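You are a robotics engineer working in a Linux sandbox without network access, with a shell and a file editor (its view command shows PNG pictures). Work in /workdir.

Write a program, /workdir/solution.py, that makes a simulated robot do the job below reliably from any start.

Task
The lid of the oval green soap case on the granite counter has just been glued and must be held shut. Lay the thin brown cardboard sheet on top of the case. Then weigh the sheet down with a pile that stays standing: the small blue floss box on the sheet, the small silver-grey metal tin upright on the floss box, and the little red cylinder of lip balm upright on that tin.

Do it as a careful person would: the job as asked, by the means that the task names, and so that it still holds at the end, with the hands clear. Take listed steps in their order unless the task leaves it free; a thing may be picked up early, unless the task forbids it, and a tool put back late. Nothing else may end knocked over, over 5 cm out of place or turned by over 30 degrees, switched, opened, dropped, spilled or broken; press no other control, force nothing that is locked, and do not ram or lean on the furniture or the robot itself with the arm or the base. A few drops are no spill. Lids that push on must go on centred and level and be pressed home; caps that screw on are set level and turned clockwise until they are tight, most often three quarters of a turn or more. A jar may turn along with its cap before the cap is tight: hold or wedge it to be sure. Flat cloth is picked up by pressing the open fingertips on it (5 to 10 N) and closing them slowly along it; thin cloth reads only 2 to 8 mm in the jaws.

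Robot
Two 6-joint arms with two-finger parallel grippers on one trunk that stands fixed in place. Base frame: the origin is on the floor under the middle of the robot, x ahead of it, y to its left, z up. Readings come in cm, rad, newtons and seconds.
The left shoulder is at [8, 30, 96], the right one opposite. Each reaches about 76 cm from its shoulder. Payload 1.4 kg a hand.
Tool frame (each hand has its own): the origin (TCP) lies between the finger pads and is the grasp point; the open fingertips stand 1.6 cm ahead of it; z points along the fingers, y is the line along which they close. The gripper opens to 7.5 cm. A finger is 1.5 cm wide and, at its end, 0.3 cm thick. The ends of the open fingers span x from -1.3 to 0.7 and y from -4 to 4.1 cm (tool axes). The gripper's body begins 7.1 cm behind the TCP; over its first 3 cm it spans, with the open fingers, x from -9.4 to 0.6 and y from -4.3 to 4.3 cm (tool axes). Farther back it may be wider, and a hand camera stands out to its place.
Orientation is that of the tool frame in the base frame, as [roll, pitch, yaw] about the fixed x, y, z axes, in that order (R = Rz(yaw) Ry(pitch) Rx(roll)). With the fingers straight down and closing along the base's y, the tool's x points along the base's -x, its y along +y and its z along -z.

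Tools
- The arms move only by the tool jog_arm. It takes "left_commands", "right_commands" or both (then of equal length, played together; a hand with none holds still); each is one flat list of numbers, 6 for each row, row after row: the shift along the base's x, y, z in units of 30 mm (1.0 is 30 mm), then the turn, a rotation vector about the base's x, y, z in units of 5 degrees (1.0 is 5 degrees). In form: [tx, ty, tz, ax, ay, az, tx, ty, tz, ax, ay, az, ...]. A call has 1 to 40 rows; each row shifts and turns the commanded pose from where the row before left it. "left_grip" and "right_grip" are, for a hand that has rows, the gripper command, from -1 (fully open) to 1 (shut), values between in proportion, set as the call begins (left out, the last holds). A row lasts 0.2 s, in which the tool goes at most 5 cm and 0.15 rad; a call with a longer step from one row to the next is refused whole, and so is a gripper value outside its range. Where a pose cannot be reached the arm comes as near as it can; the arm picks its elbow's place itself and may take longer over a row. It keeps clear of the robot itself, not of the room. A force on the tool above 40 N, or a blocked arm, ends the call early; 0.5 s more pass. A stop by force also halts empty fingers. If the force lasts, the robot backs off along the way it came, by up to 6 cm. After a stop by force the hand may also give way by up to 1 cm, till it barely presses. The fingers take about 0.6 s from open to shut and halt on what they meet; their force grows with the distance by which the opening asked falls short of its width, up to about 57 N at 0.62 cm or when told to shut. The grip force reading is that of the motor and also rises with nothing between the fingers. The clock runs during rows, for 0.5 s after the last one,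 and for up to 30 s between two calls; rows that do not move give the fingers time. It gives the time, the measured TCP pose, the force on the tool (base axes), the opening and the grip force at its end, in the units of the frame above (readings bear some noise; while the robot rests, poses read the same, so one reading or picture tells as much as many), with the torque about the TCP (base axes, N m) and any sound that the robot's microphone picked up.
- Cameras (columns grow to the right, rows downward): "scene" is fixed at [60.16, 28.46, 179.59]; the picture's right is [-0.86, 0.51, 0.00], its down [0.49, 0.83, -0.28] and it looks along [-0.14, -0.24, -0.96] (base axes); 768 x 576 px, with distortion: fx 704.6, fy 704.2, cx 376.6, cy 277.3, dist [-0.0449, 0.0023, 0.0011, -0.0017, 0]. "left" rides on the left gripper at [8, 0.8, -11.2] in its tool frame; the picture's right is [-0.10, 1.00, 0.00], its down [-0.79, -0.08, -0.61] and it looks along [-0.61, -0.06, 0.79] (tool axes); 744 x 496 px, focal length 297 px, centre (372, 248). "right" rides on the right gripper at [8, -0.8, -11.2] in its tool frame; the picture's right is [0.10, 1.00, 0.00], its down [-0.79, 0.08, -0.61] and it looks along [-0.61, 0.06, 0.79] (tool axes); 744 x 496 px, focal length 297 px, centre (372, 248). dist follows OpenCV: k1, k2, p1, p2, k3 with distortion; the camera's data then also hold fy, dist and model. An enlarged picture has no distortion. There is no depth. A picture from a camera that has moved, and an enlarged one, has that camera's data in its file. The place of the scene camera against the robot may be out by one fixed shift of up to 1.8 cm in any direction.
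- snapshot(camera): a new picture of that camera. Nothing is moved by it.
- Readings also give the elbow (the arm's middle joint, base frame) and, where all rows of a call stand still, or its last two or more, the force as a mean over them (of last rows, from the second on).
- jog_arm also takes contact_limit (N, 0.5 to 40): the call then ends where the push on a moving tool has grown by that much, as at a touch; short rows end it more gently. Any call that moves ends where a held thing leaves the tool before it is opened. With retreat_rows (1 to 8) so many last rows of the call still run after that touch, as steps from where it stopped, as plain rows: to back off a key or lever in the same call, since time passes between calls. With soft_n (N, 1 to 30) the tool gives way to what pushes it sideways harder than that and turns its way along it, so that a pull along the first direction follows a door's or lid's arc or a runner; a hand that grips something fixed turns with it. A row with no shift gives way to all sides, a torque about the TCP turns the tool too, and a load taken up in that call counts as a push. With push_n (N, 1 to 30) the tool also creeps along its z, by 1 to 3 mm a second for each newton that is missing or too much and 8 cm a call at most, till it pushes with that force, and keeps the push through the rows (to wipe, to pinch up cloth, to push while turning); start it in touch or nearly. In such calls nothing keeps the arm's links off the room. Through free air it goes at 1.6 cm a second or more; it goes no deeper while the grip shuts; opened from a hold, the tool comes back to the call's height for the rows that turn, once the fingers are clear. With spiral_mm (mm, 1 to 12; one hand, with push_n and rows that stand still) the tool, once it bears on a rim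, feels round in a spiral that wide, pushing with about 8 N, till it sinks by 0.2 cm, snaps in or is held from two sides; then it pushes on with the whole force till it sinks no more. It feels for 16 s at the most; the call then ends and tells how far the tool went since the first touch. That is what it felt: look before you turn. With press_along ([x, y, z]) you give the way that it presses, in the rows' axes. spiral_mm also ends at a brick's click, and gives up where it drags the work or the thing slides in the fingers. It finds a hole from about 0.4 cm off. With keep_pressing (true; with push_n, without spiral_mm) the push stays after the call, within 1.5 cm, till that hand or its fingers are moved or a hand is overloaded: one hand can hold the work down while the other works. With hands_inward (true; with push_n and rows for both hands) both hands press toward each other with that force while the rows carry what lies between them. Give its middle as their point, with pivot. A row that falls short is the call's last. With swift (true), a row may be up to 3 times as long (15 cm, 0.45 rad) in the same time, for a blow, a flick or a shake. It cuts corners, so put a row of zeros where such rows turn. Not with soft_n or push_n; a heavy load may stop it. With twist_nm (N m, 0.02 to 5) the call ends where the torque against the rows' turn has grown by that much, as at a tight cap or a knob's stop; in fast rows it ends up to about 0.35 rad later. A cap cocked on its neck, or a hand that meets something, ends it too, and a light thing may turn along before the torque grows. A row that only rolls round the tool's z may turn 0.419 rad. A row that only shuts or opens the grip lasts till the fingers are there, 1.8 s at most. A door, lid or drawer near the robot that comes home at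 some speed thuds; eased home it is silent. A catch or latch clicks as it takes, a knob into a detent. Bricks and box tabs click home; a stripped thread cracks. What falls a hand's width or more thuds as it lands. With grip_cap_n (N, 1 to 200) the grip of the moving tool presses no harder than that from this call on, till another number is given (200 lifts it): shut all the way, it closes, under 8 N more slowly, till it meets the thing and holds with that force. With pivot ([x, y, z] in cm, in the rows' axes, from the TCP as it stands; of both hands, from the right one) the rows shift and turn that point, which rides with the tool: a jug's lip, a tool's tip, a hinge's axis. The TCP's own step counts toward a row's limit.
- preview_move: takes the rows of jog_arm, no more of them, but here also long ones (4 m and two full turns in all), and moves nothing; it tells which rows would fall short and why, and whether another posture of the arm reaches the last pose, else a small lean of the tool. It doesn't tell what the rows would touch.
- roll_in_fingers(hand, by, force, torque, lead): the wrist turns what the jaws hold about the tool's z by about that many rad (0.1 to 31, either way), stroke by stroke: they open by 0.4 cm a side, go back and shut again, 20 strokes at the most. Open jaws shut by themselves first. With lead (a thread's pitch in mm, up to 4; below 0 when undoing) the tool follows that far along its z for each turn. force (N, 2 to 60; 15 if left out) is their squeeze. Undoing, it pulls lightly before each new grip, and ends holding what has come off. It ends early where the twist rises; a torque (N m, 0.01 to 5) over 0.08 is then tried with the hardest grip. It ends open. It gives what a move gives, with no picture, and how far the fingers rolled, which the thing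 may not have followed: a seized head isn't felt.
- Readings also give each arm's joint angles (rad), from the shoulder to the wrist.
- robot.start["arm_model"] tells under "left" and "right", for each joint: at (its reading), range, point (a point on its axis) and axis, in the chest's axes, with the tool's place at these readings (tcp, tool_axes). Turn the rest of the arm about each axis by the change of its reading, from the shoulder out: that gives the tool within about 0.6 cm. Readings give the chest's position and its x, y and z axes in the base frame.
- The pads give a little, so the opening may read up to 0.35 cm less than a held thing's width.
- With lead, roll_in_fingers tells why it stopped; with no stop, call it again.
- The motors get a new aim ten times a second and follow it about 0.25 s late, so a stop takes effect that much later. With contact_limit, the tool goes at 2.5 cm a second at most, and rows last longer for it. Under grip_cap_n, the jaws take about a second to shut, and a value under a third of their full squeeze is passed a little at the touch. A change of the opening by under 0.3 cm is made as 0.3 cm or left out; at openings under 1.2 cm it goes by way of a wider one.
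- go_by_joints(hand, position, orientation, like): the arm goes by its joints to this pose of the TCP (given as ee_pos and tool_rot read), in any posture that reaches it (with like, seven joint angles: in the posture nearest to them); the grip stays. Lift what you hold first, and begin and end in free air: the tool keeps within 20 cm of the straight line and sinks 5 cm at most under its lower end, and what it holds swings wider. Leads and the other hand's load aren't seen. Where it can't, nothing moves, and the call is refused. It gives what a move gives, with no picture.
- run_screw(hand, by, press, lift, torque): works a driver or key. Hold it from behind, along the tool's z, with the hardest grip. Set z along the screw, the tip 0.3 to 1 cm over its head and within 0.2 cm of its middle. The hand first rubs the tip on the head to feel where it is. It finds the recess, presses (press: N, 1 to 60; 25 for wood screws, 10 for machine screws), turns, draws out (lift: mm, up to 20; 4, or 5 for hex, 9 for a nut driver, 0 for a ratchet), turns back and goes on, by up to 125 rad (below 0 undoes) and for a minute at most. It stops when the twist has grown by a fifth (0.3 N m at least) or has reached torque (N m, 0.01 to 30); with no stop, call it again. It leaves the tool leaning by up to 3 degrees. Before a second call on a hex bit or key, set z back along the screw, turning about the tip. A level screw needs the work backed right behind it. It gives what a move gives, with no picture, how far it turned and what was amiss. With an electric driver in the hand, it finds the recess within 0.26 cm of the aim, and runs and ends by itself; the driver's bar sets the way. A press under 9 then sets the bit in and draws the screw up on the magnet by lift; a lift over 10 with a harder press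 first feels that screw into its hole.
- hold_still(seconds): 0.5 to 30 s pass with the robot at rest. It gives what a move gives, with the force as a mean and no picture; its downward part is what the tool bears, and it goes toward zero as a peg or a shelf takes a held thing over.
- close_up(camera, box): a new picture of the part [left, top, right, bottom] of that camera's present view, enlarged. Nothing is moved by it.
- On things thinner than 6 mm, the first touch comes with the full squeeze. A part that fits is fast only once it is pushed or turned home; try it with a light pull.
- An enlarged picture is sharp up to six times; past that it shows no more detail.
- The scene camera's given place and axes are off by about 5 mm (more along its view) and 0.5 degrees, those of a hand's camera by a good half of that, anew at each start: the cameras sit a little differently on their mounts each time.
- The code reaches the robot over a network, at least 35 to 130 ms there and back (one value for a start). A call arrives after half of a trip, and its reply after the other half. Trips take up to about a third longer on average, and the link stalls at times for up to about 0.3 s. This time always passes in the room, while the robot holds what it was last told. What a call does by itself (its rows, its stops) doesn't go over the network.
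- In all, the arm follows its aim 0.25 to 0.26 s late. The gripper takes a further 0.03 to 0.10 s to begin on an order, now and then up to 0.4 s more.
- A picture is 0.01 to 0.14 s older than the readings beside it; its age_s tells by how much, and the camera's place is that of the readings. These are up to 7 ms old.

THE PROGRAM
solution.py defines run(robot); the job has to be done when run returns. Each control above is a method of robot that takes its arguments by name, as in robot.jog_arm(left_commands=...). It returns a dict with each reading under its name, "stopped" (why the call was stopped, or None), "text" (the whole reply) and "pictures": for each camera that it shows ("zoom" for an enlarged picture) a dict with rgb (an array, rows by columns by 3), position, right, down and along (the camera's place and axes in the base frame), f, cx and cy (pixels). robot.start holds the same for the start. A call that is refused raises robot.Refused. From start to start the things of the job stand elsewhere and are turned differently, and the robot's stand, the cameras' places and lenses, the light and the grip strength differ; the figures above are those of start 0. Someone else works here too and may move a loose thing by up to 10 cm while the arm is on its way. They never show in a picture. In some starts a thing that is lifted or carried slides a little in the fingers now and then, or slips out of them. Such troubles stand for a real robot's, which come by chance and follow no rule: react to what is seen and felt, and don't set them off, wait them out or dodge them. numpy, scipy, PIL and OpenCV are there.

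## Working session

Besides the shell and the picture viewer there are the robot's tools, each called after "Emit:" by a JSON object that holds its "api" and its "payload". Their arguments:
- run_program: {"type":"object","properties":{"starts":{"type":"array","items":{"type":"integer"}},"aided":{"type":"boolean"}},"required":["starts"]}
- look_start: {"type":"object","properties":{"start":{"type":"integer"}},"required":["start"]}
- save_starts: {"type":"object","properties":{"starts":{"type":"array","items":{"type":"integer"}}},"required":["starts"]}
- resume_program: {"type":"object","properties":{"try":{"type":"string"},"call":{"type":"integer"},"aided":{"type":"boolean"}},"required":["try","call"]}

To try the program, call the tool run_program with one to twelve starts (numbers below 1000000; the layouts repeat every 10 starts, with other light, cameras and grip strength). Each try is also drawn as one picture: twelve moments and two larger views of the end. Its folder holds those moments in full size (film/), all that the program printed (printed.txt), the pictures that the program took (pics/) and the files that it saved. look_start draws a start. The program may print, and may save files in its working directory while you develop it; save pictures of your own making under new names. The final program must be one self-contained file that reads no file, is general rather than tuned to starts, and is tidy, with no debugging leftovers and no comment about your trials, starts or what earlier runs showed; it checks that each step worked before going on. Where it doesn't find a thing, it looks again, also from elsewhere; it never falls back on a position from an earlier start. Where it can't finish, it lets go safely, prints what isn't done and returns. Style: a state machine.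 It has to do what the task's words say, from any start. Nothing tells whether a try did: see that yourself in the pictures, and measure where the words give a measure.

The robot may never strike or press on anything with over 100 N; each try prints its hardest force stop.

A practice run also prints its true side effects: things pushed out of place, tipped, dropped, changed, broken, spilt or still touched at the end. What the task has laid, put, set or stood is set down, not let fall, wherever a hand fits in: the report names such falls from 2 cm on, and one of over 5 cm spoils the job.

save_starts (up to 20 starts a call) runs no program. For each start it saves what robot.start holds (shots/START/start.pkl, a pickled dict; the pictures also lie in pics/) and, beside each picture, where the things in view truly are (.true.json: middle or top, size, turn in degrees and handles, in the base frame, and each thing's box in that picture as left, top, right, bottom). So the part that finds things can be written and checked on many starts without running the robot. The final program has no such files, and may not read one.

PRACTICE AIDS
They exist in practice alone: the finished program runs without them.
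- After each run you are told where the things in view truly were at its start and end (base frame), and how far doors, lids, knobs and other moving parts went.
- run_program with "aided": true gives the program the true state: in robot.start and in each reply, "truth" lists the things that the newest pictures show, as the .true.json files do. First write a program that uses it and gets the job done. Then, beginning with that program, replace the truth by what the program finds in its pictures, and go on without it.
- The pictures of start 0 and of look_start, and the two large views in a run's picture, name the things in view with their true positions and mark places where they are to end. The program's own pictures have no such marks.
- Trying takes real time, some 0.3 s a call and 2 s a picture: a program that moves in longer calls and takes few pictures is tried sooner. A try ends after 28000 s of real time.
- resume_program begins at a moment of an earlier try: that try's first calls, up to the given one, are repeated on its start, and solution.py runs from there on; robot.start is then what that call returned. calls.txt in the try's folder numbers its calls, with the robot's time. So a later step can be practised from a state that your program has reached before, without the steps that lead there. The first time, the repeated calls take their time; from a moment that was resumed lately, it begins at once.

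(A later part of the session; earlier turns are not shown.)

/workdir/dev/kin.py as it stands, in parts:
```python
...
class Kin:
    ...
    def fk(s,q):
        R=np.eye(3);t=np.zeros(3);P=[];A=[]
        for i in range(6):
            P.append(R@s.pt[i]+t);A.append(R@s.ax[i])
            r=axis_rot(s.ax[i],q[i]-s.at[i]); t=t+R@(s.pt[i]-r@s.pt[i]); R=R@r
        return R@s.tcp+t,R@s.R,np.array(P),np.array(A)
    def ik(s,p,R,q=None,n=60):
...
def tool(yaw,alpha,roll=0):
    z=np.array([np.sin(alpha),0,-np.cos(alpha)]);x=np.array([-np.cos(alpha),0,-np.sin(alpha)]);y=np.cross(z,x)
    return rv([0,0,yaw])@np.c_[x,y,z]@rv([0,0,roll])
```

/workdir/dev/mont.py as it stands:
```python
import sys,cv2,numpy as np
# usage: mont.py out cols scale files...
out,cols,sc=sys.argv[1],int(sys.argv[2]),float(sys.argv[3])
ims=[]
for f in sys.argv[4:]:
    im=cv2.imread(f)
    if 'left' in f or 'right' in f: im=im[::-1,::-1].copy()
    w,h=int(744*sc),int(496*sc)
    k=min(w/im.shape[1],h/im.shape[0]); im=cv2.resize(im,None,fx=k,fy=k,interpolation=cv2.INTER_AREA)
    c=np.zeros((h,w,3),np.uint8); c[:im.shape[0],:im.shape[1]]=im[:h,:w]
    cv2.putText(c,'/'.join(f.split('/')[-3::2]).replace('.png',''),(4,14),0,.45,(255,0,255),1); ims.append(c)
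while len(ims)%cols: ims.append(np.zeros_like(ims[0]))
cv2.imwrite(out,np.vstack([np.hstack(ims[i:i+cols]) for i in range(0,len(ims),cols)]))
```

View /workdir/dev/m.png

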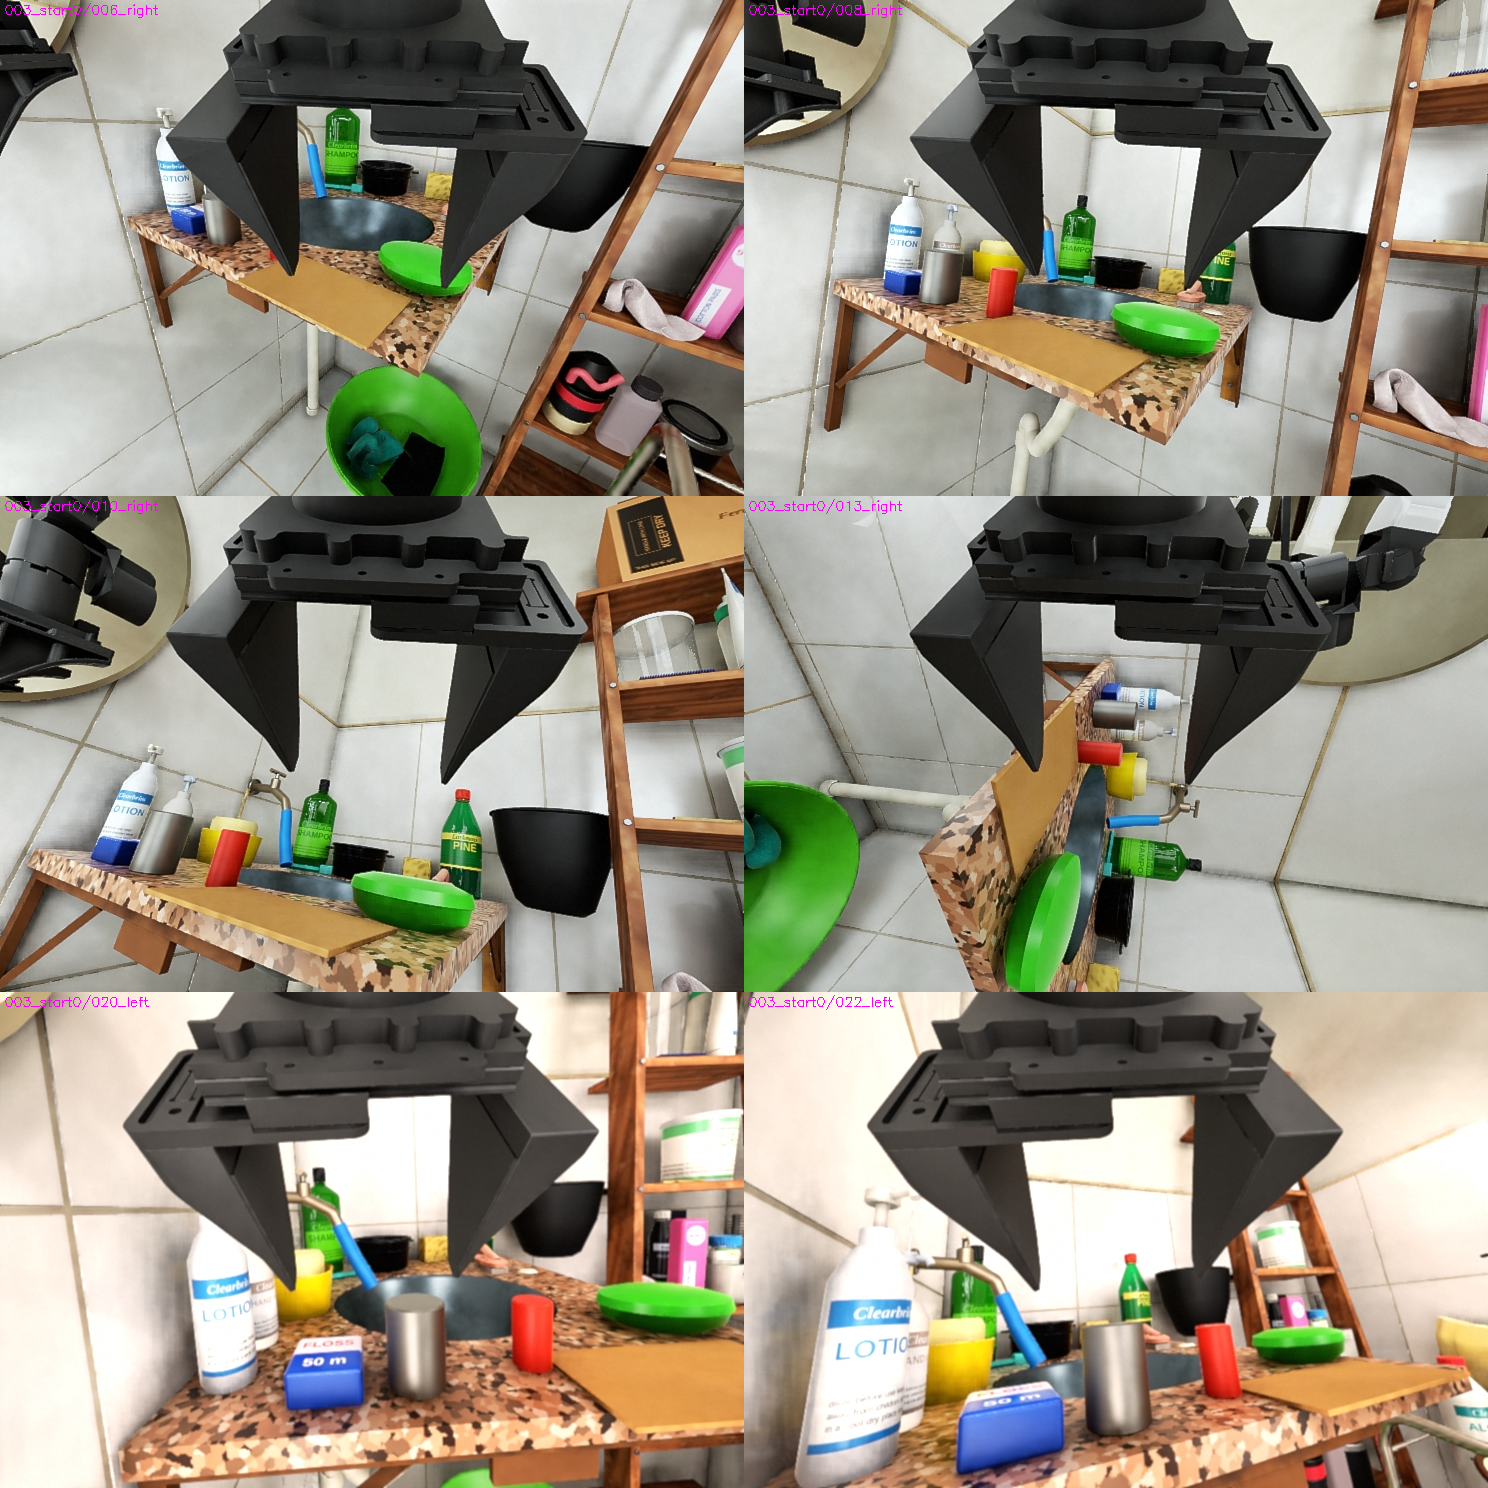

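```bash
cd /workdir
cat > dev/t3.py <<'E'
import pickle,numpy as np,cv2
start,log=pickle.load(open('runs/003_start0/log.pkl','rb'))
T={t['name']:t for t in start['truth']}
def proj(p,X):
    X=np.atleast_2d(X)-p['position']; z=X@p['along']
    return np.c_[p['cx']+p['f']*(X@p['right'])/z,p['cy']+p['f']*(X@p['down'])/z]
ims=[]
for r in log:
    for c,p in r.get('pictures',{}).items():
        if c=='zoom':
            print({k:v for k,v in p.items() if k!='rgb'},p['rgb'].shape); cv2.imwrite('dev/z.png',p['rgb'][...,::-1])
        if c in('left','right'):
            im=p['rgb'][...,::-1].copy()
            for n in('cardboard sheet','soap box','floss box','small tin','lip balm'):
                t=T[n];cc=np.array(t['centre']);s=np.array(t['size'])/2;y=np.radians(t['yaw']);R=np.array([[np.cos(y),-np.sin(y),0],[np.sin(y),np.cos(y),0],[0,0,1]])
                if n in('cardboard sheet','floss box'): ring=np.array([[1,1],[1,-1],[-1,-1],[-1,1]])
                else: a=np.linspace(0,6.283,30); ring=np.c_[np.cos(a),np.sin(a)]
                for z in(-1,1):
                    uv=proj(p,cc+(np.c_[ring,np.full(len(ring),z)]*s)@R.T)
                    cv2.polylines(im,[np.round(uv*8).astype(np.int32)],True,(255,0,255),1,cv2.LINE_AA,3)
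            ims.append(im[::-1,::-1])
cv2.imwrite('dev/m.png',np.vstack([np.hstack([ims[1][170:],ims[2][170:]]),np.hstack([ims[-3][170:],ims[-1][170:]]),cv2.resize(cv2.imread('runs/003_start0/pics/010_right.png')[::-1,::-1][360:445,300:548],None,fx=6,fy=6,interpolation=cv2.INTER_CUBIC)]))
E
python3 dev/t3.py
```

```text
{'position': array([ 60.16,  28.46, 179.59]), 'right': array([-0.859 ,  0.5119,  0.    ]), 'down': array([ 0.4921,  0.8257, -0.2758]), 'along': array([-0.1412, -0.2369, -0.9612]), 'f': 3181.2, 'cx': 1178.8, 'cy': 251.0, 'age_s': 0.084} (576, 768, 3)
```

View /workdir/dev/m.png

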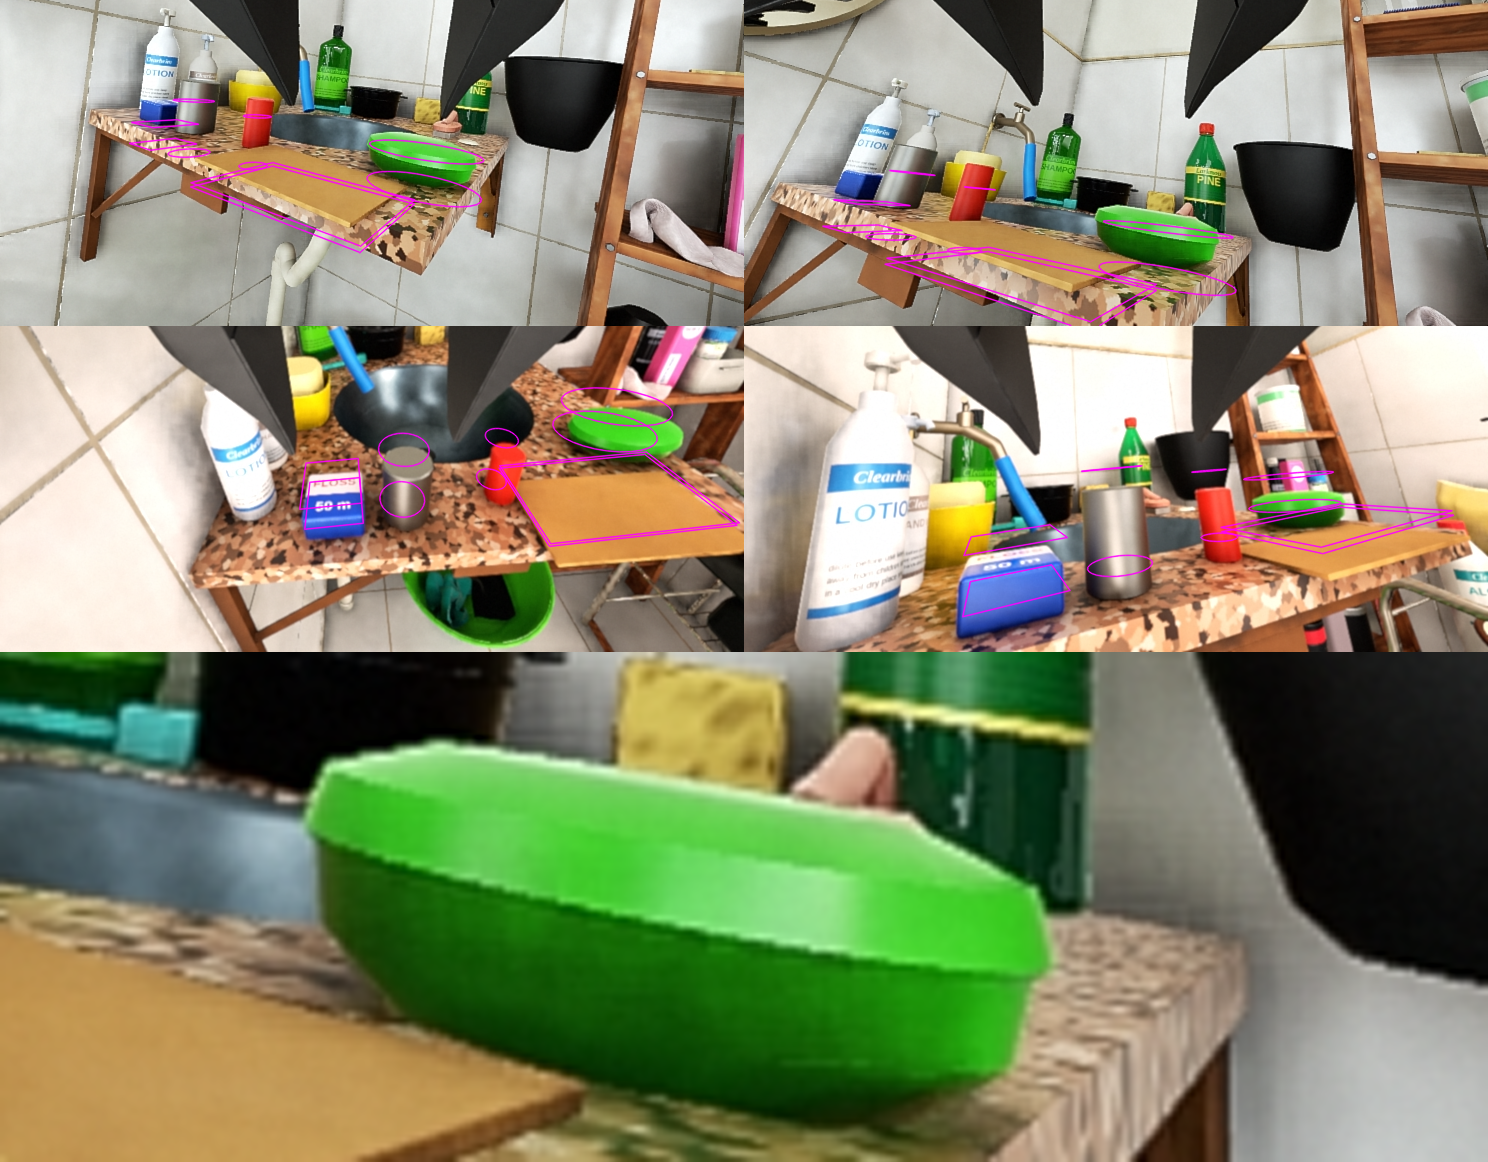

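```bash
cd /workdir
cat > dev/exp_cal.py <<'E'
D=np.radians
def run(robot):
    np.set_printoptions(precision=2,suppress=True,linewidth=150)
    log=[]; st=robot.start; last={'r':st}
    T={t['name']:t for t in st['truth']}
    K={h:Kin(st,h) for h in('left','right')}
    def pose(h): r=last['r']; return np.array(r[h+'_ee_pos']),Rot.from_euler('xyz',r[h+'_tool_rot']).as_matrix()
    def move(h,p,R,**kw):
        p=np.array(p,float); p0,R0=pose(h); w=Rot.from_matrix(R@R0.T).as_rotvec()
        n=int(max(1,np.ceil(max(np.linalg.norm(p-p0)/3,np.linalg.norm(w)/.12))))
        rows=np.tile(np.r_[(p-p0)/n/3,np.degrees(w)/n/5],n)
        r=robot.jog_arm(**{h+'_commands':rows.tolist()},**kw); last['r']=r
        if 'out of reach' in r['text'] or r['stopped']: print(r['stopped'],[l for l in r['text'].split('\n') if 'reach' in l])
        return r
    def snap(c):
        r=robot.snapshot(camera=c); log.append((c,last['r'],r['pictures'][c])); return r
    S=np.array(T['cardboard sheet']['centre'])
    for h in K:
        p=pose(h)[0]; move(h,[p[0]-3,p[1],98],tool(0,D(10)))
    move('left',[27,38,106],tool(D(20),D(40)))
    r=snap('scene'); p=r['pictures']['scene']
    for dx,dy in((10,0),(10,25),(30,0),(30,25)):
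        X=np.array([[S[0]+dx+a,S[1]+dy+b,86] for a in(-16,16) for b in(-16,16)])-p['position']; z=X@p['along']
        u=p['cx']+p['f']*(X@p['right'])/z; v=p['cy']+p['f']*(X@p['down'])/z
        box=[int(max(0,u.min())),int(max(0,v.min())),int(min(768,u.max())),int(min(576,v.max()))]
        log.append(('zoom',None,robot.close_up(camera='scene',box=box)['pictures']['zoom']))
    rng=np.random.default_rng(1)
    for h,n in(('left',26),('right',12)):
        b=K[h].pt[0];k=0
        while k<n:
            if h=='left': p=np.array([S[0]+rng.uniform(-8,16),S[1]+rng.uniform(-8,24),rng.uniform(99,106)]); R=tool(np.arctan2(p[1]-b[1],p[0]-b[0])+D(rng.uniform(-25,25)),D(rng.uniform(20,62)),D(rng.uniform(-10,10)))
            else:
                p=np.array([S[0]+rng.uniform(-8,8),S[1]+rng.uniform(-10,0),rng.uniform(98,104)]); ro=-90*(k>=6)
                R=tool(np.arctan2(p[1]-b[1],p[0]-b[0])+D(rng.uniform(-25,10)),D(rng.uniform(25,55) if not ro else rng.uniform(60,80)),D(ro))
            q,e,r=K[h].ik(p,R)
            if e>.05 or r>.01 or np.min(np.minimum(q-K[h].rng[:,0],K[h].rng[:,1]-q))<.1: continue
            move(h,p,R); snap(h); k+=1
        if h=='left': move('left',[30,35,106],tool(D(10),D(40)))
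    pickle.dump((st,log),open('log.pkl','wb'))
E
cat dev/kin.py dev/exp_cal.py > solution.py
```

```text
(no output)
```

Emit:
{"api": "run_program", "payload": {"starts": [0,1,6,9], "aided": true}}

```text
start 0: the program ran to its end; ended at 79 s after 85 calls; force stops 0; side effects: none; picture: runs/004_start0/film.png
truly, at the start (base frame, cm): cardboard sheet middle [55.5, 3.2, 86.2], turned -90.0 degrees; soap box middle [65.8, -4.8, 88.0], turned -94.0 degrees; floss box middle [58.0, 32.0, 87.5], turned -90.0 degrees; small tin middle [57.5, 24.7, 89.5], turned -158.0 degrees; lip balm middle [59.0, 14.1, 89.0], turned -90.0 degrees; body lotion bottle middle [60.0, 41.0, 93.3], turned -40.0 degrees; body lotion pump middle [59.7, 40.6, 103.0], slid to -0.0 (shut 0.0, open 1.3)
truly, at the end (base frame, cm): cardboard sheet middle [55.5, 3.2, 86.2], turned -90.0 degrees; soap box middle [65.8, -4.8, 88.0], turned -94.0 degrees; floss box middle [58.0, 32.0, 87.5], turned -90.0 degrees; small tin middle [57.5, 24.7, 89.5], turned -158.0 degrees; lip balm middle [59.0, 14.1, 89.0], turned -90.0 degrees; body lotion pump middle [59.7, 40.6, 103.0], slid to -0.0 (shut 0.0, open 1.3); body lotion bottle middle [60.0, 41.0, 93.3], turned -40.0 degrees; hand wash pump middle [67.4, 40.9, 100.0], slid to -0.0 (shut 0.0, open 1.3); hand wash bottle middle [67.5, 41.2, 91.8], turned -10.0 degrees; soap sliver middle [93.0, -5.0, 86.3], turned -90.0 degrees
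truly, parts that move: body lotion pump slides from 0 (shut) to 13 (open) mm: -0 at the start, -0 to -0 on the way, -0 at the end; washbasin tap turns from 0 (shut) to 120 (open) degrees: 0 at the start, 0 to 0 on the way, 0 at the end; hand wash pump slides from 0 (shut) to 13 (open) mm: -0 at the start, -0 to -0 on the way, -0 at the end

start 1: the program ran to its end; ended at 79 s after 85 calls; force stops 0; side effects: none; picture: runs/004_start1/film.png
truly, at the start (base frame, cm): cardboard sheet middle [45.5, 18.2, 86.2], turned -90.0 degrees; soap box middle [64.0, 10.1, 88.0], turned 179.0 degrees; floss box middle [53.3, 48.0, 87.5], turned -86.0 degrees; small tin middle [51.9, 36.1, 89.5], turned 13.0 degrees; lip balm middle [49.0, 29.1, 89.0], turned -90.0 degrees; body lotion bottle middle [50.0, 56.0, 93.3], turned -40.0 degrees; body lotion pump middle [49.7, 55.6, 103.0], slid to -0.0 (shut 0.0, open 1.3); hand wash bottle middle [57.5, 56.2, 91.8], turned -10.0 degrees; hand wash pump middle [57.4, 55.9, 100.0], slid to -0.0 (shut 0.0, open 1.3); stand mirror glass middle [56.5, -37.5, 58.5], turned to 0.0 degrees (shut -30.0, open 45.0); soap tub middle [68.5, 53.6, 89.0], turned -90.0 degrees; round soap cake middle [68.5, 53.6, 90.5], turned -90.0 degrees; cleaning alcohol bottle middle [64.5, -45.2, 64.4], turned -100.0 degrees; bag of rags middle [60.8, -54.8, 66.5]; wooden box middle [46.5, -48.2, 55.0], turned -87.0 degrees; stand mirror middle [56.3, -37.5, 54.3], turned -82.0 degrees
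truly, at the end (base frame, cm): cardboard sheet middle [45.5, 18.2, 86.2], turned -90.0 degrees; soap box middle [64.0, 10.1, 88.0], turned 179.0 degrees; floss box middle [53.3, 48.0, 87.5], turned -86.0 degrees; small tin middle [51.9, 36.1, 89.5], turned 13.0 degrees; lip balm middle [49.0, 29.1, 89.0], turned -90.0 degrees; body lotion pump middle [49.7, 55.6, 103.0], slid to -0.0 (shut 0.0, open 1.3); body lotion bottle middle [50.0, 56.0, 93.3], turned -40.0 degrees; hand wash pump middle [57.4, 55.9, 100.0], slid to -0.0 (shut 0.0, open 1.3); hand wash bottle middle [57.5, 56.2, 91.8], turned -10.0 degrees
truly, parts that move: body lotion pump slides from 0 (shut) to 13 (open) mm: -0 at the start, -0 to -0 on the way, -0 at the end; hand wash pump slides from 0 (shut) to 13 (open) mm: -0 at the start, -0 to -0 on the way, -0 at the end; stand mirror glass turns from -30 (shut) to 45 (open) degrees: 0 at the start, 0 to 0 on the way, 0 at the end; washbasin tap turns from 0 (shut) to 120 (open) degrees: 0 at the start, 0 to 0 on the way, 0 at the end

start 6: the program ran to its end; ended at 76 s after 85 calls; force stops 0; side effects: none; picture: runs/004_start6/film.png
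truly, at the start (base frame, cm): cardboard sheet middle [40.5, 8.2, 86.2], turned -90.0 degrees; soap box middle [53.2, -0.1, 88.0], turned -10.0 degrees; floss box middle [47.5, 29.7, 87.5], turned 5.0 degrees; small tin middle [40.3, 27.1, 89.5], turned 84.0 degrees; lip balm middle [44.0, 19.1, 89.0], turned -90.0 degrees; body lotion bottle middle [45.0, 46.0, 93.3], turned -40.0 degrees; body lotion pump middle [44.7, 45.6, 103.0], slid to -0.0 (shut 0.0, open 1.3); hand wash bottle middle [52.5, 46.2, 91.8], turned -10.0 degrees; hand wash pump middle [52.4, 45.9, 100.0], slid to -0.0 (shut 0.0, open 1.3); lid middle [59.5, -55.2, 77.7], turned -100.0 degrees; soap tub middle [63.5, 43.6, 89.0], turned -90.0 degrees; round soap cake middle [63.5, 43.6, 90.5], turned -90.0 degrees; stand mirror glass middle [51.5, -47.5, 58.5], turned to 0.0 degrees (shut -30.0, open 45.0); cleaning alcohol bottle middle [59.5, -55.2, 64.4], turned -100.0 degrees; rag middle [81.8, -30.8, 78.6], its own corners [[81.1, -25.6, 76.6], [88.7, -28.6, 76.6], [78.6, -38.5, 78.6], [83.2, -34.3, 77.3]], 38% lying open; stand mirror middle [51.3, -47.5, 54.3], turned -82.0 degrees
truly, at the end (base frame, cm): cardboard sheet middle [40.5, 8.2, 86.2], turned -90.0 degrees; soap box middle [53.2, -0.1, 88.0], turned -10.0 degrees; floss box middle [47.5, 29.7, 87.5], turned 5.0 degrees; small tin middle [40.3, 27.1, 89.5], turned 84.0 degrees; lip balm middle [44.0, 19.1, 89.0], turned -90.0 degrees; body lotion pump middle [44.7, 45.6, 103.0], slid to -0.0 (shut 0.0, open 1.3); body lotion bottle middle [45.0, 46.0, 93.3], turned -40.0 degrees; hand wash pump middle [52.4, 45.9, 100.0], slid to -0.0 (shut 0.0, open 1.3); hand wash bottle middle [52.5, 46.2, 91.8], turned -10.0 degrees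; round soap cake middle [63.5, 43.6, 90.5], turned -90.0 degrees; soap tub middle [63.5, 43.6, 89.0], turned -90.0 degrees; washbasin tap middle [70.7, 43.0, 107.1], turned to 0.0 degrees (shut 0.0, open 120.0); soap sliver middle [78.0, 0.0, 86.3], turned -90.0 degrees
truly, parts that move: body lotion pump slides from 0 (shut) to 13 (open) mm: -0 at the start, -0 to -0 on the way, -0 at the end; hand wash pump slides from 0 (shut) to 13 (open) mm: -0 at the start, -0 to -0 on the way, -0 at the end; stand mirror glass turns from -30 (shut) to 45 (open) degrees: 0 at the start, 0 to 0 on the way, 0 at the end; washbasin tap turns from 0 (shut) to 120 (open) degrees: 0 at the start, 0 to 0 on the way, 0 at the end

start 9: the program ran to its end; ended at 82 s after 85 calls; force stops 0; side effects: none; picture: runs/004_start9/film.png
truly, at the start (base frame, cm): cardboard sheet middle [55.5, 3.2, 86.2], turned -90.0 degrees; soap box middle [70.4, -4.5, 88.0], turned -109.0 degrees; floss box middle [60.5, 31.9, 87.5], turned -10.0 degrees; small tin middle [56.3, 21.9, 89.5], turned 6.0 degrees; lip balm middle [59.0, 14.1, 89.0], turned -90.0 degrees; body lotion bottle middle [60.0, 41.0, 93.3], turned -40.0 degrees; body lotion pump middle [59.7, 40.6, 103.0], slid to -0.0 (shut 0.0, open 1.3); hand wash bottle middle [67.5, 41.2, 91.8], turned -10.0 degrees; hand wash pump middle [67.4, 40.9, 100.0], slid to -0.0 (shut 0.0, open 1.3); soap tub middle [78.5, 38.6, 89.0], turned -90.0 degrees; round soap cake middle [78.5, 38.6, 90.5], turned -90.0 degrees
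truly, at the end (base frame, cm): cardboard sheet middle [55.5, 3.2, 86.2], turned -90.0 degrees; soap box middle [70.4, -4.5, 88.0], turned -109.0 degrees; floss box middle [60.5, 31.9, 87.5], turned -10.0 degrees; small tin middle [56.3, 21.9, 89.5], turned 6.0 degrees; lip balm middle [59.0, 14.1, 89.0], turned -90.0 degrees; body lotion pump middle [59.7, 40.6, 103.0], slid to -0.0 (shut 0.0, open 1.3); body lotion bottle middle [60.0, 41.0, 93.3], turned -40.0 degrees; hand wash pump middle [67.4, 40.9, 100.0], slid to -0.0 (shut 0.0, open 1.3); hand wash bottle middle [67.5, 41.2, 91.8], turned -10.0 degrees; soap sliver middle [93.0, -5.0, 86.3], turned -90.0 degrees
truly, parts that move: body lotion pump slides from 0 (shut) to 13 (open) mm: -0 at the start, -0 to -0 on the way, -0 at the end; hand wash pump slides from 0 (shut) to 13 (open) mm: -0 at the start, -0 to -0 on the way, -0 at the end; washbasin tap turns from 0 (shut) to 120 (open) degrees: 0 at the start, 0 to 0 on the way, 0 at the end
```

```bash
cd /workdir
cat > dev/vis.py <<'E'
import numpy as np, cv2
from scipy.optimize import least_squares
from scipy.spatial.transform import Rotation as Rot
class View:
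    def __init__(s,p):
        s.rgb=np.ascontiguousarray(p['rgb']); s.pos=np.array(p['position'],float)
        s.R=Rot.from_matrix(np.c_[p['right'],p['down'],p['along']]).as_matrix()
        s.K=np.array([[p['f'],0,p['cx']],[0,p.get('fy',p['f']),p['cy']],[0,0,1.]])
        s.K[:2,2]-=.5
        if p.get('dist') is not None and np.any(p['dist']): s.rgb=cv2.undistort(s.rgb,s.K,np.array(p['dist'],float))
        s.size=s.rgb.shape[1::-1]
    def project(s,X):
        c=(X-s.pos)@s.R@s.K.T; return c[...,:2]/np.maximum(c[...,2:],1e-3)
    def onplane(s,uv,z):
        d=np.c_[uv,np.ones(len(uv))]@np.linalg.inv(s.K).T@s.R.T
        return s.pos+d*((z-s.pos[2])/d[:,2])[:,None]
    def H(s,org,res,z):
        return s.K@s.R.T@np.c_[[res,0,0],[0,res,0],np.r_[org,z]-s.pos]
    def ortho(s,org,res,shape,z,img=None):
        return cv2.warpPerspective(s.rgb if img is None else img,s.H(org,res,z),shape,flags=cv2.INTER_LINEAR|cv2.WARP_INVERSE_MAP)
def granite_mask(o,res):
    g=cv2.cvtColor(o,cv2.COLOR_RGB2GRAY).astype(np.float32); f=o.astype(np.float32)
    b=lambda a,s:cv2.GaussianBlur(a,(0,0),s/res)
    hp=np.abs(b(g,.12)-b(g,.5))/(b(g,1)+10)
    m=b(f,.8); warm=(m[...,0]-m[...,2])/(m.sum(2)+10)
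    k=lambda d:cv2.getStructuringElement(cv2.MORPH_ELLIPSE,(int(d/res)|1,)*2)
    M=((b(np.minimum(hp,.15),.6)>.06)&(warm>.08)).astype(np.uint8)
    M=cv2.morphologyEx(M,cv2.MORPH_OPEN,k(2.5))
    return M
def register(v,G,M,org,res,z,radii=(44,12,4)):
    img=cv2.cvtColor(v.rgb,cv2.COLOR_RGB2GRAY).astype(np.float32); w,h=v.size
    for rad in radii:
        H=v.H(org,res,z); S=np.array([[3,0,1],[0,3,1],[0,0,1.]])
        ren=cv2.resize(cv2.warpPerspective(G,S@H,(w*3,h*3)),(w,h),interpolation=cv2.INTER_AREA)
        m=cv2.warpPerspective(M,H,(w,h),flags=cv2.INTER_NEAREST)
        yy,xx=np.mgrid[:h,:w]; r=(np.linalg.inv(v.K).T@v.R[2]); m[(xx*r[0]+yy*r[1]+r[2])>-.05]=0
        a,b=12,8; m=cv2.erode(m,np.ones((2*b-3,2*a-3),np.uint8),borderValue=0)
        A=[];B=[]
        for y in range(b,h-b,8):
            for x in range(a,w-a,12):
                if not m[y,x]: continue
                t=ren[y-b:y+b+1,x-a:x+a+1]; x0,y0=max(0,x-a-rad),max(0,y-b-rad)
                c=cv2.matchTemplate(img[y0:y+b+rad+1,x0:x+a+rad+1],t,cv2.TM_CCOEFF_NORMED)
                _,s,_,(i,j)=cv2.minMaxLoc(c)
                if s<.55 or not(0<i<c.shape[1]-1 and 0<j<c.shape[0]-1): continue
                pk=lambda l,r:.5*(l-r)/min(l+r-2*s,-1e-6)
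                A.append((x,y));B.append((x0+a+i+pk(c[j,i-1],c[j,i+1]),y0+b+j+pk(c[j-1,i],c[j+1,i])))
        if len(A)<12: return None
        A=np.array(A,float);B=np.array(B);X=v.onplane(A,z)
        Hh,inl=cv2.findHomography(A,B,cv2.RANSAC,2.5 if rad>20 else 1.5,maxIters=5000)
        if Hh is None or inl.sum()<12: return None
        k=inl.ravel()>0; X,B=X[k],B[k]; p0,R0=v.pos.copy(),v.R.copy()
        def f(t):
            v.pos=p0+t[:3]; v.R=Rot.from_rotvec(t[3:]).as_matrix()@R0
            return np.r_[(v.project(X)-B).ravel(),t[:3]/3,t[3:]/.1]
        o=least_squares(f,np.zeros(6),loss='soft_l1'); e=f(o.x)
    return len(X),np.sqrt(np.mean(e**2)),np.sqrt(np.diag(np.linalg.inv(o.jac.T@o.jac)))
E
cat > dev/t4.py <<'E'
import sys,time; sys.path.insert(0,'dev')
from kin import *; from vis import *
np.set_printoptions(precision=2,suppress=True,linewidth=170)
ims=[]
for s in map(int,sys.argv[1:]):
    st,log=pickle.load(open(f'runs/004_start{s}/log.pkl','rb'))
    S=np.array(st['truth'][0]['centre']); org=S[:2]+[-10,-20];res=.08;shape=(800,850)
    O=View(log[0][2]).ortho(org,res,shape,86)
    for c,r,p in log[1:5][::-1]:
        v=View(p); o=v.ortho(org,res,shape,86); m=v.ortho(org,res,shape,86,np.ones(v.rgb.shape[:2],np.float32))>.999; O[m]=o[m]
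    M=granite_mask(O,res); G=cv2.cvtColor(O,cv2.COLOR_RGB2GRAY).astype(np.float32)
    o=O.copy(); cs,_=cv2.findContours(M,cv2.RETR_LIST,cv2.CHAIN_APPROX_NONE); cv2.drawContours(o,cs,-1,(255,0,255),2); ims.append(cv2.resize(o,None,fx=.5,fy=.5,interpolation=cv2.INTER_AREA))
    out=[]
    for c,r,p in log[5:]:
        v=View(p); p0,R0=v.pos.copy(),v.R.copy(); t=time.time()
        q=register(v,G,M,org,res,86)
        if q is None: print(s,c,'fail',r[c+'_ee_pos']); continue
        dR=v.R@R0.T; tcp=np.array(r[c+'_ee_pos']); true=v.pos+dR@(tcp-p0)
        if s==0: print(c,tcp,q[0],round(q[1],2),'dtcp',true-tcp,'rot(tool)',np.degrees(Rot.from_euler('xyz',r[c+'_tool_rot']).as_matrix().T@Rot.from_matrix(dR).as_rotvec()),round(time.time()-t,1))
        out.append((c,r,true,dR,q))
    pickle.dump((st,out),open(f'dev/cal{s}.pkl','wb'))
cv2.imwrite('dev/m.png',np.hstack(ims)[...,::-1])
E
python3 dev/t4.py 0 1 6 9
```

```text
left [ 59.14  27.39 100.86] 140 0.33 dtcp [ 1.95 -0.43  0.39] rot(tool) [ 0.21 -1.8  -2.63] 0.2
left [ 55.75  20.46 100.88] 295 0.23 dtcp [ 2.11 -0.75  0.22] rot(tool) [-0.79 -1.97 -2.18] 0.2
left [ 52.37   3.66 103.28] 106 0.21 dtcp [ 1.79 -1.4   0.3 ] rot(tool) [-1.53 -1.11 -1.53] 0.2
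left [ 48.37  11.66 102.65] 63 0.2 dtcp [ 1.69 -1.35  0.7 ] rot(tool) [-1.52 -1.2  -1.09] 0.1
left [ 50.92  21.37 104.11] 230 0.2 dtcp [ 2.06 -1.05  0.34] rot(tool) [-0.18 -2.   -2.05] 0.2
left [ 52.26  -1.75 104.77] 31 0.16 dtcp [ 1.84 -1.01  0.56] rot(tool) [-0.57 -1.73 -1.86] 0.1
left [ 53.89  -4.86 103.9 ] 45 0.21 dtcp [ 1.73 -1.32  0.64] rot(tool) [-0.65 -1.65 -1.52] 0.1
left [ 67.44  23.49 103.85] 77 0.15 dtcp [ 1.66 -0.81  0.74] rot(tool) [-0.9  -1.74 -1.61] 0.1
left [ 50.36  15.68 101.04] 137 0.22 dtcp [ 1.92 -0.89  0.67] rot(tool) [-0.47 -1.93 -1.98] 0.2
left [ 49.88   1.96 101.42] 120 0.24 dtcp [ 2.02 -1.27  0.29] rot(tool) [-1.56 -1.61 -1.8 ] 0.2
left [ 59.41  19.7  100.86] 237 0.27 dtcp [ 1.89 -0.79  0.61] rot(tool) [ 0.06 -1.88 -2.04] 0.3
left [ 52.3    7.92 100.25] 178 0.25 dtcp [ 2.05 -1.15  0.41] rot(tool) [-0.75 -1.69 -2.24] 0.2
left [ 52.41  26.66 104.1 ] 146 0.25 dtcp [ 1.84 -0.9   0.64] rot(tool) [-0.78 -1.85 -1.78] 0.2
left [ 56.47  11.62 100.13] 39 0.18 dtcp [ 1.68 -0.73  0.94] rot(tool) [-0.8  -1.89 -1.52] 0.2
left [56.05 19.21 98.78] 262 0.29 dtcp [ 1.94 -1.07  0.49] rot(tool) [-0.63 -1.9  -1.8 ] 0.3
left [ 51.04   2.59 102.33] 67 0.29 dtcp [ 1.83 -1.18  0.59] rot(tool) [-1.4  -1.49 -1.47] 0.1
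left [ 67.69  18.41 104.5 ] 72 0.11 dtcp [ 2.19 -0.52  1.22] rot(tool) [-1.25 -2.59 -1.57] 0.1
left [ 49.92  26.19 101.81] 219 0.23 dtcp [ 1.94 -0.73  0.61] rot(tool) [-0.23 -1.97 -2.29] 0.2
left [ 50.8   12.03 100.36] 207 0.19 dtcp [ 2.17 -0.92  0.36] rot(tool) [-0.47 -2.01 -2.18] 0.2
left [ 48.4    0.79 100.2 ] 91 0.17 dtcp [ 1.99 -1.29  0.35] rot(tool) [-1.38 -1.58 -1.81] 0.1
0 left fail [70.42, 20.14, 104.4]
left [50.87  6.99 98.41] 238 0.21 dtcp [ 2.2  -1.1   0.26] rot(tool) [-0.82 -1.76 -2.13] 0.2
left [ 53.77  -1.66 104.73] 67 0.21 dtcp [ 2.01 -1.05  0.48] rot(tool) [-0.55 -1.88 -1.73] 0.1
left [ 53.11   8.09 101.57] 244 0.23 dtcp [ 2.06 -1.13  0.28] rot(tool) [ 0.04 -1.87 -1.96] 0.2
left [ 50.81   7.62 101.64] 211 0.25 dtcp [ 2.14 -0.96  0.4 ] rot(tool) [-0.21 -1.92 -2.24] 0.2
left [ 62.22  14.81 100.06] 112 0.18 dtcp [ 1.73 -1.01  0.75] rot(tool) [-0.45 -1.76 -2.08] 0.2
right [48.13 -5.46 99.98] 69 0.14 dtcp [ 1.57 -1.42 -0.58] rot(tool) [ 0.85  1.38 -3.25] 0.1
right [ 55.63  -2.16 101.46] 151 0.23 dtcp [ 1.33 -1.16 -1.16] rot(tool) [ 0.4   2.62 -3.05] 0.2
right [ 60.78  -6.16 100.75] 190 0.21 dtcp [ 1.31 -0.86 -0.58] rot(tool) [ 0.54  1.33 -3.46] 0.3
right [ 51.9   -3.1  102.35] 120 0.15 dtcp [ 1.6  -1.31 -0.68] rot(tool) [ 0.93  1.56 -3.22] 0.2
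right [48.42 -6.16 99.61] 67 0.22 dtcp [ 1.51 -1.31 -0.8 ] rot(tool) [ 0.82  1.02 -3.84] 0.1
right [47.39 -3.12 98.96] 58 0.13 dtcp [ 1.53 -1.25 -0.27] rot(tool) [ 1.13  1.34 -3.45] 0.2
right [48.64 -5.82 99.58] 71 0.18 dtcp [ 1.99 -0.89 -0.26] rot(tool) [-1.73 -0.15 -3.45] 0.1
right [ 51.56  -4.03 102.25] 112 0.23 dtcp [ 2.01 -0.76 -0.31] rot(tool) [-1.92 -0.02 -3.39] 0.2
right [60.49  1.41 99.79] 175 0.33 dtcp [ 1.94 -0.72 -0.33] rot(tool) [-1.93  0.07 -3.49] 0.2
right [ 51.88  -1.98 100.02] 145 0.25 dtcp [ 2.08 -1.03 -0.27] rot(tool) [-1.83  0.16 -3.74] 0.2
right [50.68  1.22 99.86] 102 0.21 dtcp [ 2.03 -0.79 -0.49] rot(tool) [-2.1  -0.18 -3.13] 0.1
right [ 52.23  -5.28 100.68] 129 0.18 dtcp [ 1.98 -0.95 -0.28] rot(tool) [-1.7   0.01 -3.82] 0.1
9 left fail [51.99, -1.69, 104.44]
```

View /workdir/dev/m.png

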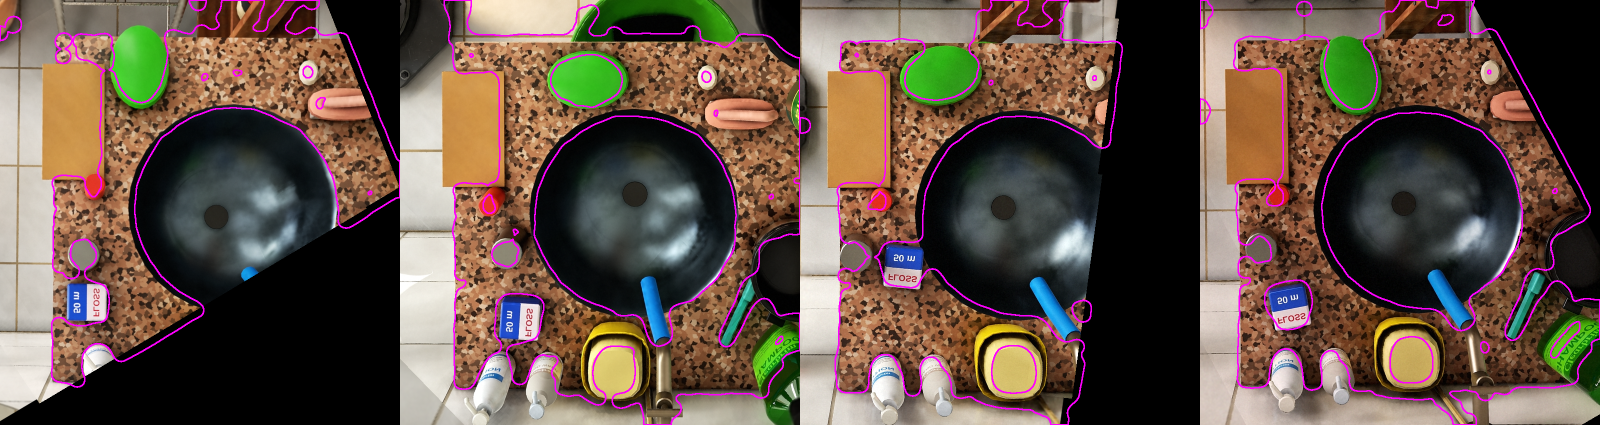

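```bash
cd /workdir; cat > dev/t5.py <<'E'
import sys,time; sys.path.insert(0,'dev')
from kin import *; from vis import *
np.set_printoptions(precision=2,suppress=True,linewidth=170)
for s in (0,1,6,9):
    st,out=pickle.load(open(f'dev/cal{s}.pkl','rb'))
    for h in('left','right'):
        K=Kin(st,h); O=[o for o in out if o[0]==h and o[4][0]>50]
        Y=[];J=[];G=[];Rs=[]
        for c,r,true,dR,q in O:
            qq=np.array(r[h+'_joint angles'])[K.idx]; p,R,P,A=K.fk(qq); tcp=np.array(r[h+'_ee_pos'])
            Y.append(np.r_[true-tcp,np.degrees(Rot.from_matrix(dR).as_rotvec())])
            J.append(np.vstack([np.cross(A,p-P).T*np.pi/180,A.T])); Rs.append(R)
            com=p-R@[4,0,14]; G.append(np.array([np.cross(com-P[i],[0,0,-1])@A[i] for i in range(6)])/30)
        Y=np.array(Y);J=np.array(J);G=np.array(G);Rs=np.array(Rs);n=len(Y)
        w=np.array([1/.1]*3+[1/.2]*3)
        print(s,h,n,'mean',Y.mean(0),'std',Y.std(0))
        shift=np.tile(np.eye(6),(n,1,1)); tl=np.zeros((n,6,6)); tl[:,:3,:3]=Rs; tl[:,3:,3:]=Rs
        for name,Bs,pr in(('tool',[shift,tl],[2]*3+[.5]*3+[1]*3+[4]*3),('joint',[shift,J],[2]*3+[.5]*3+[3]*6),('joint+tool',[shift,J,tl],[2]*3+[.5]*3+[3]*6+[.4]*3+[2]*3),('all',[shift,J,tl,J*G[:,None,:]],[2]*3+[.5]*3+[3]*6+[.4]*3+[2]*3+[2]*6)):
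            B=np.concatenate(Bs,2); A_=(B*w[:,None]).reshape(n*6,-1)
            x=np.linalg.solve(A_.T@A_+np.diag(1/np.array(pr)**2.),A_.T@(Y*w).ravel())
            print('   ',name,'res',(Y-B@x).std(0),x if name in('tool','joint') else '')
E
python3 dev/t5.py
```

```text
0 left 22 mean [ 1.96 -0.99  0.5  -1.07 -1.66  1.94] std [0.16 0.25 0.23 0.22 0.36 0.23]
    tool res [0.11 0.15 0.15 0.13 0.18 0.2 ] [ 1.31 -0.93 -0.1  -0.07 -1.7   0.68 -0.93  0.1  -0.02 -0.04 -0.22 -1.64]
    joint res [0.12 0.17 0.16 0.18 0.17 0.2 ] [ 1.09 -1.18  0.64  0.34 -0.46  0.04 -0.64  0.33  0.54 -2.42  0.08  1.62]
    joint+tool res [0.1  0.11 0.13 0.1  0.17 0.2 ] 
    all res [0.1  0.11 0.13 0.09 0.17 0.2 ] 
0 right 12 mean [ 1.74 -1.04 -0.5  -3.5   0.22  1.62] std [0.28 0.23 0.27 0.34 0.27 0.45]
    tool res [0.14 0.17 0.21 0.17 0.25 0.12] [ 1.58 -0.77 -0.49 -1.99  0.97  0.32  0.31 -0.31  0.11 -0.07 -0.17 -2.18]
    joint res [0.14 0.14 0.24 0.16 0.26 0.15] [ 2.04 -1.73 -0.25 -1.04  0.01 -0.01  1.05  0.98 -1.55  1.89  0.65 -1.98]
    joint+tool res [0.09 0.09 0.16 0.15 0.21 0.11] 
    all res [0.09 0.09 0.16 0.14 0.2  0.11] 
1 left 26 mean [ 2.46  0.48 -0.53 -1.22  1.71  3.58] std [0.09 0.23 0.09 0.77 0.8  0.3 ]
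    tool res [0.06 0.18 0.09 0.33 0.34 0.22] [ 2.1   0.59 -0.32  0.85  0.58 -0.11 -0.15 -0.08  0.42 -0.77  0.97 -4.33]
    joint res [0.07 0.21 0.12 0.17 0.11 0.17] [ 2.74  0.65 -0.01 -0.07 -0.05 -0.06  0.52  0.71 -0.46  1.39  1.77  4.11]
    joint+tool res [0.04 0.09 0.05 0.07 0.08 0.16] 
    all res [0.04 0.09 0.05 0.07 0.06 0.16] 
1 right 12 mean [ 2.18  0.93 -1.   -3.33 -1.25  2.61] std [0.27 0.22 0.05 0.73 0.75 0.53]
    tool res [0.15 0.12 0.11 0.26 0.38 0.29] [ 1.78  0.31 -0.85 -1.22  0.83  0.75 -0.41 -0.14  0.67  0.04  0.18 -3.64]
    joint res [0.18 0.1  0.07 0.2  0.17 0.11] [ 1.84  1.58 -0.07 -0.58 -0.7   0.14 -1.03  0.14  1.19  0.2  -1.79 -3.85]
    joint+tool res [0.09 0.08 0.06 0.07 0.06 0.11] 
    all res [0.08 0.08 0.06 0.05 0.05 0.11] 
6 left 25 mean [-1.25  0.93  0.15 -3.    0.6   4.18] std [0.1  0.17 0.1  0.7  1.23 0.56]
    tool res [0.08 0.09 0.07 0.07 0.11 0.19] [-0.84  1.06 -0.02  0.23 -0.83 -0.08  0.16 -0.28 -0.37  0.14  0.24 -5.73]
    joint res [0.11 0.12 0.08 0.13 0.12 0.18] [-1.09  1.2   0.64  0.17 -0.86 -0.33 -0.17  0.02  0.95 -0.69 -0.03  5.75]
    joint+tool res [0.06 0.08 0.07 0.07 0.11 0.19] 
    all res [0.06 0.08 0.07 0.07 0.06 0.18] 
6 right 12 mean [ 0.05  0.17 -1.25  0.34  3.78  0.6 ] std [0.34 0.32 0.23 0.36 0.41 1.06]
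    tool res [0.28 0.36 0.24 0.44 0.62 0.5 ] [-0.22 -0.15 -0.96 -1.78  2.16  1.83 -0.08  0.15  0.5  -0.45 -0.14  3.01]
    joint res [0.1  0.12 0.08 0.13 0.12 0.17] [ 0.77 -0.43 -0.38 -0.36  0.08 -0.59  0.07  0.64 -0.82  2.53 -2.91  2.5 ]
    joint+tool res [0.07 0.07 0.05 0.07 0.05 0.13] 
    all res [0.08 0.07 0.04 0.06 0.05 0.13] 
9 left 22 mean [-0.36 -0.44  0.7  -0.77 -2.93 -1.99] std [0.28 0.41 0.29 0.5  0.23 0.31]
    tool res [0.22 0.31 0.18 0.36 0.25 0.35] [-1.3   0.07  0.8  -1.03 -2.22 -0.21 -0.78 -0.28  0.78  0.82 -0.62  1.65]
    joint res [0.16 0.36 0.17 0.12 0.15 0.33] [-0.99  1.21  0.79 -0.34 -0.56  0.43  1.49  0.43  0.7  -3.58 -0.29 -0.99]
    joint+tool res [0.15 0.25 0.17 0.14 0.16 0.32] 
    all res [0.11 0.21 0.09 0.1  0.18 0.32] 
9 right 12 mean [-1.04  0.13 -0.27 -0.48 -0.44  1.05] std [0.18 0.18 0.06 0.53 0.32 0.19]
    tool res [0.09 0.13 0.06 0.34 0.32 0.33] [-1.16  0.07  0.03  0.33  0.09  0.24  0.17  0.19  0.29  0.02 -0.24 -1.27]
    joint res [0.12 0.18 0.07 0.09 0.09 0.11] [-1.37  0.76 -0.05 -0.71 -0.99  0.34 -1.34 -0.07  0.38 -0.04 -2.03 -0.79]
    joint+tool res [0.06 0.1  0.05 0.09 0.04 0.11] 
    all res [0.06 0.1  0.05 0.09 0.02 0.11] 
```

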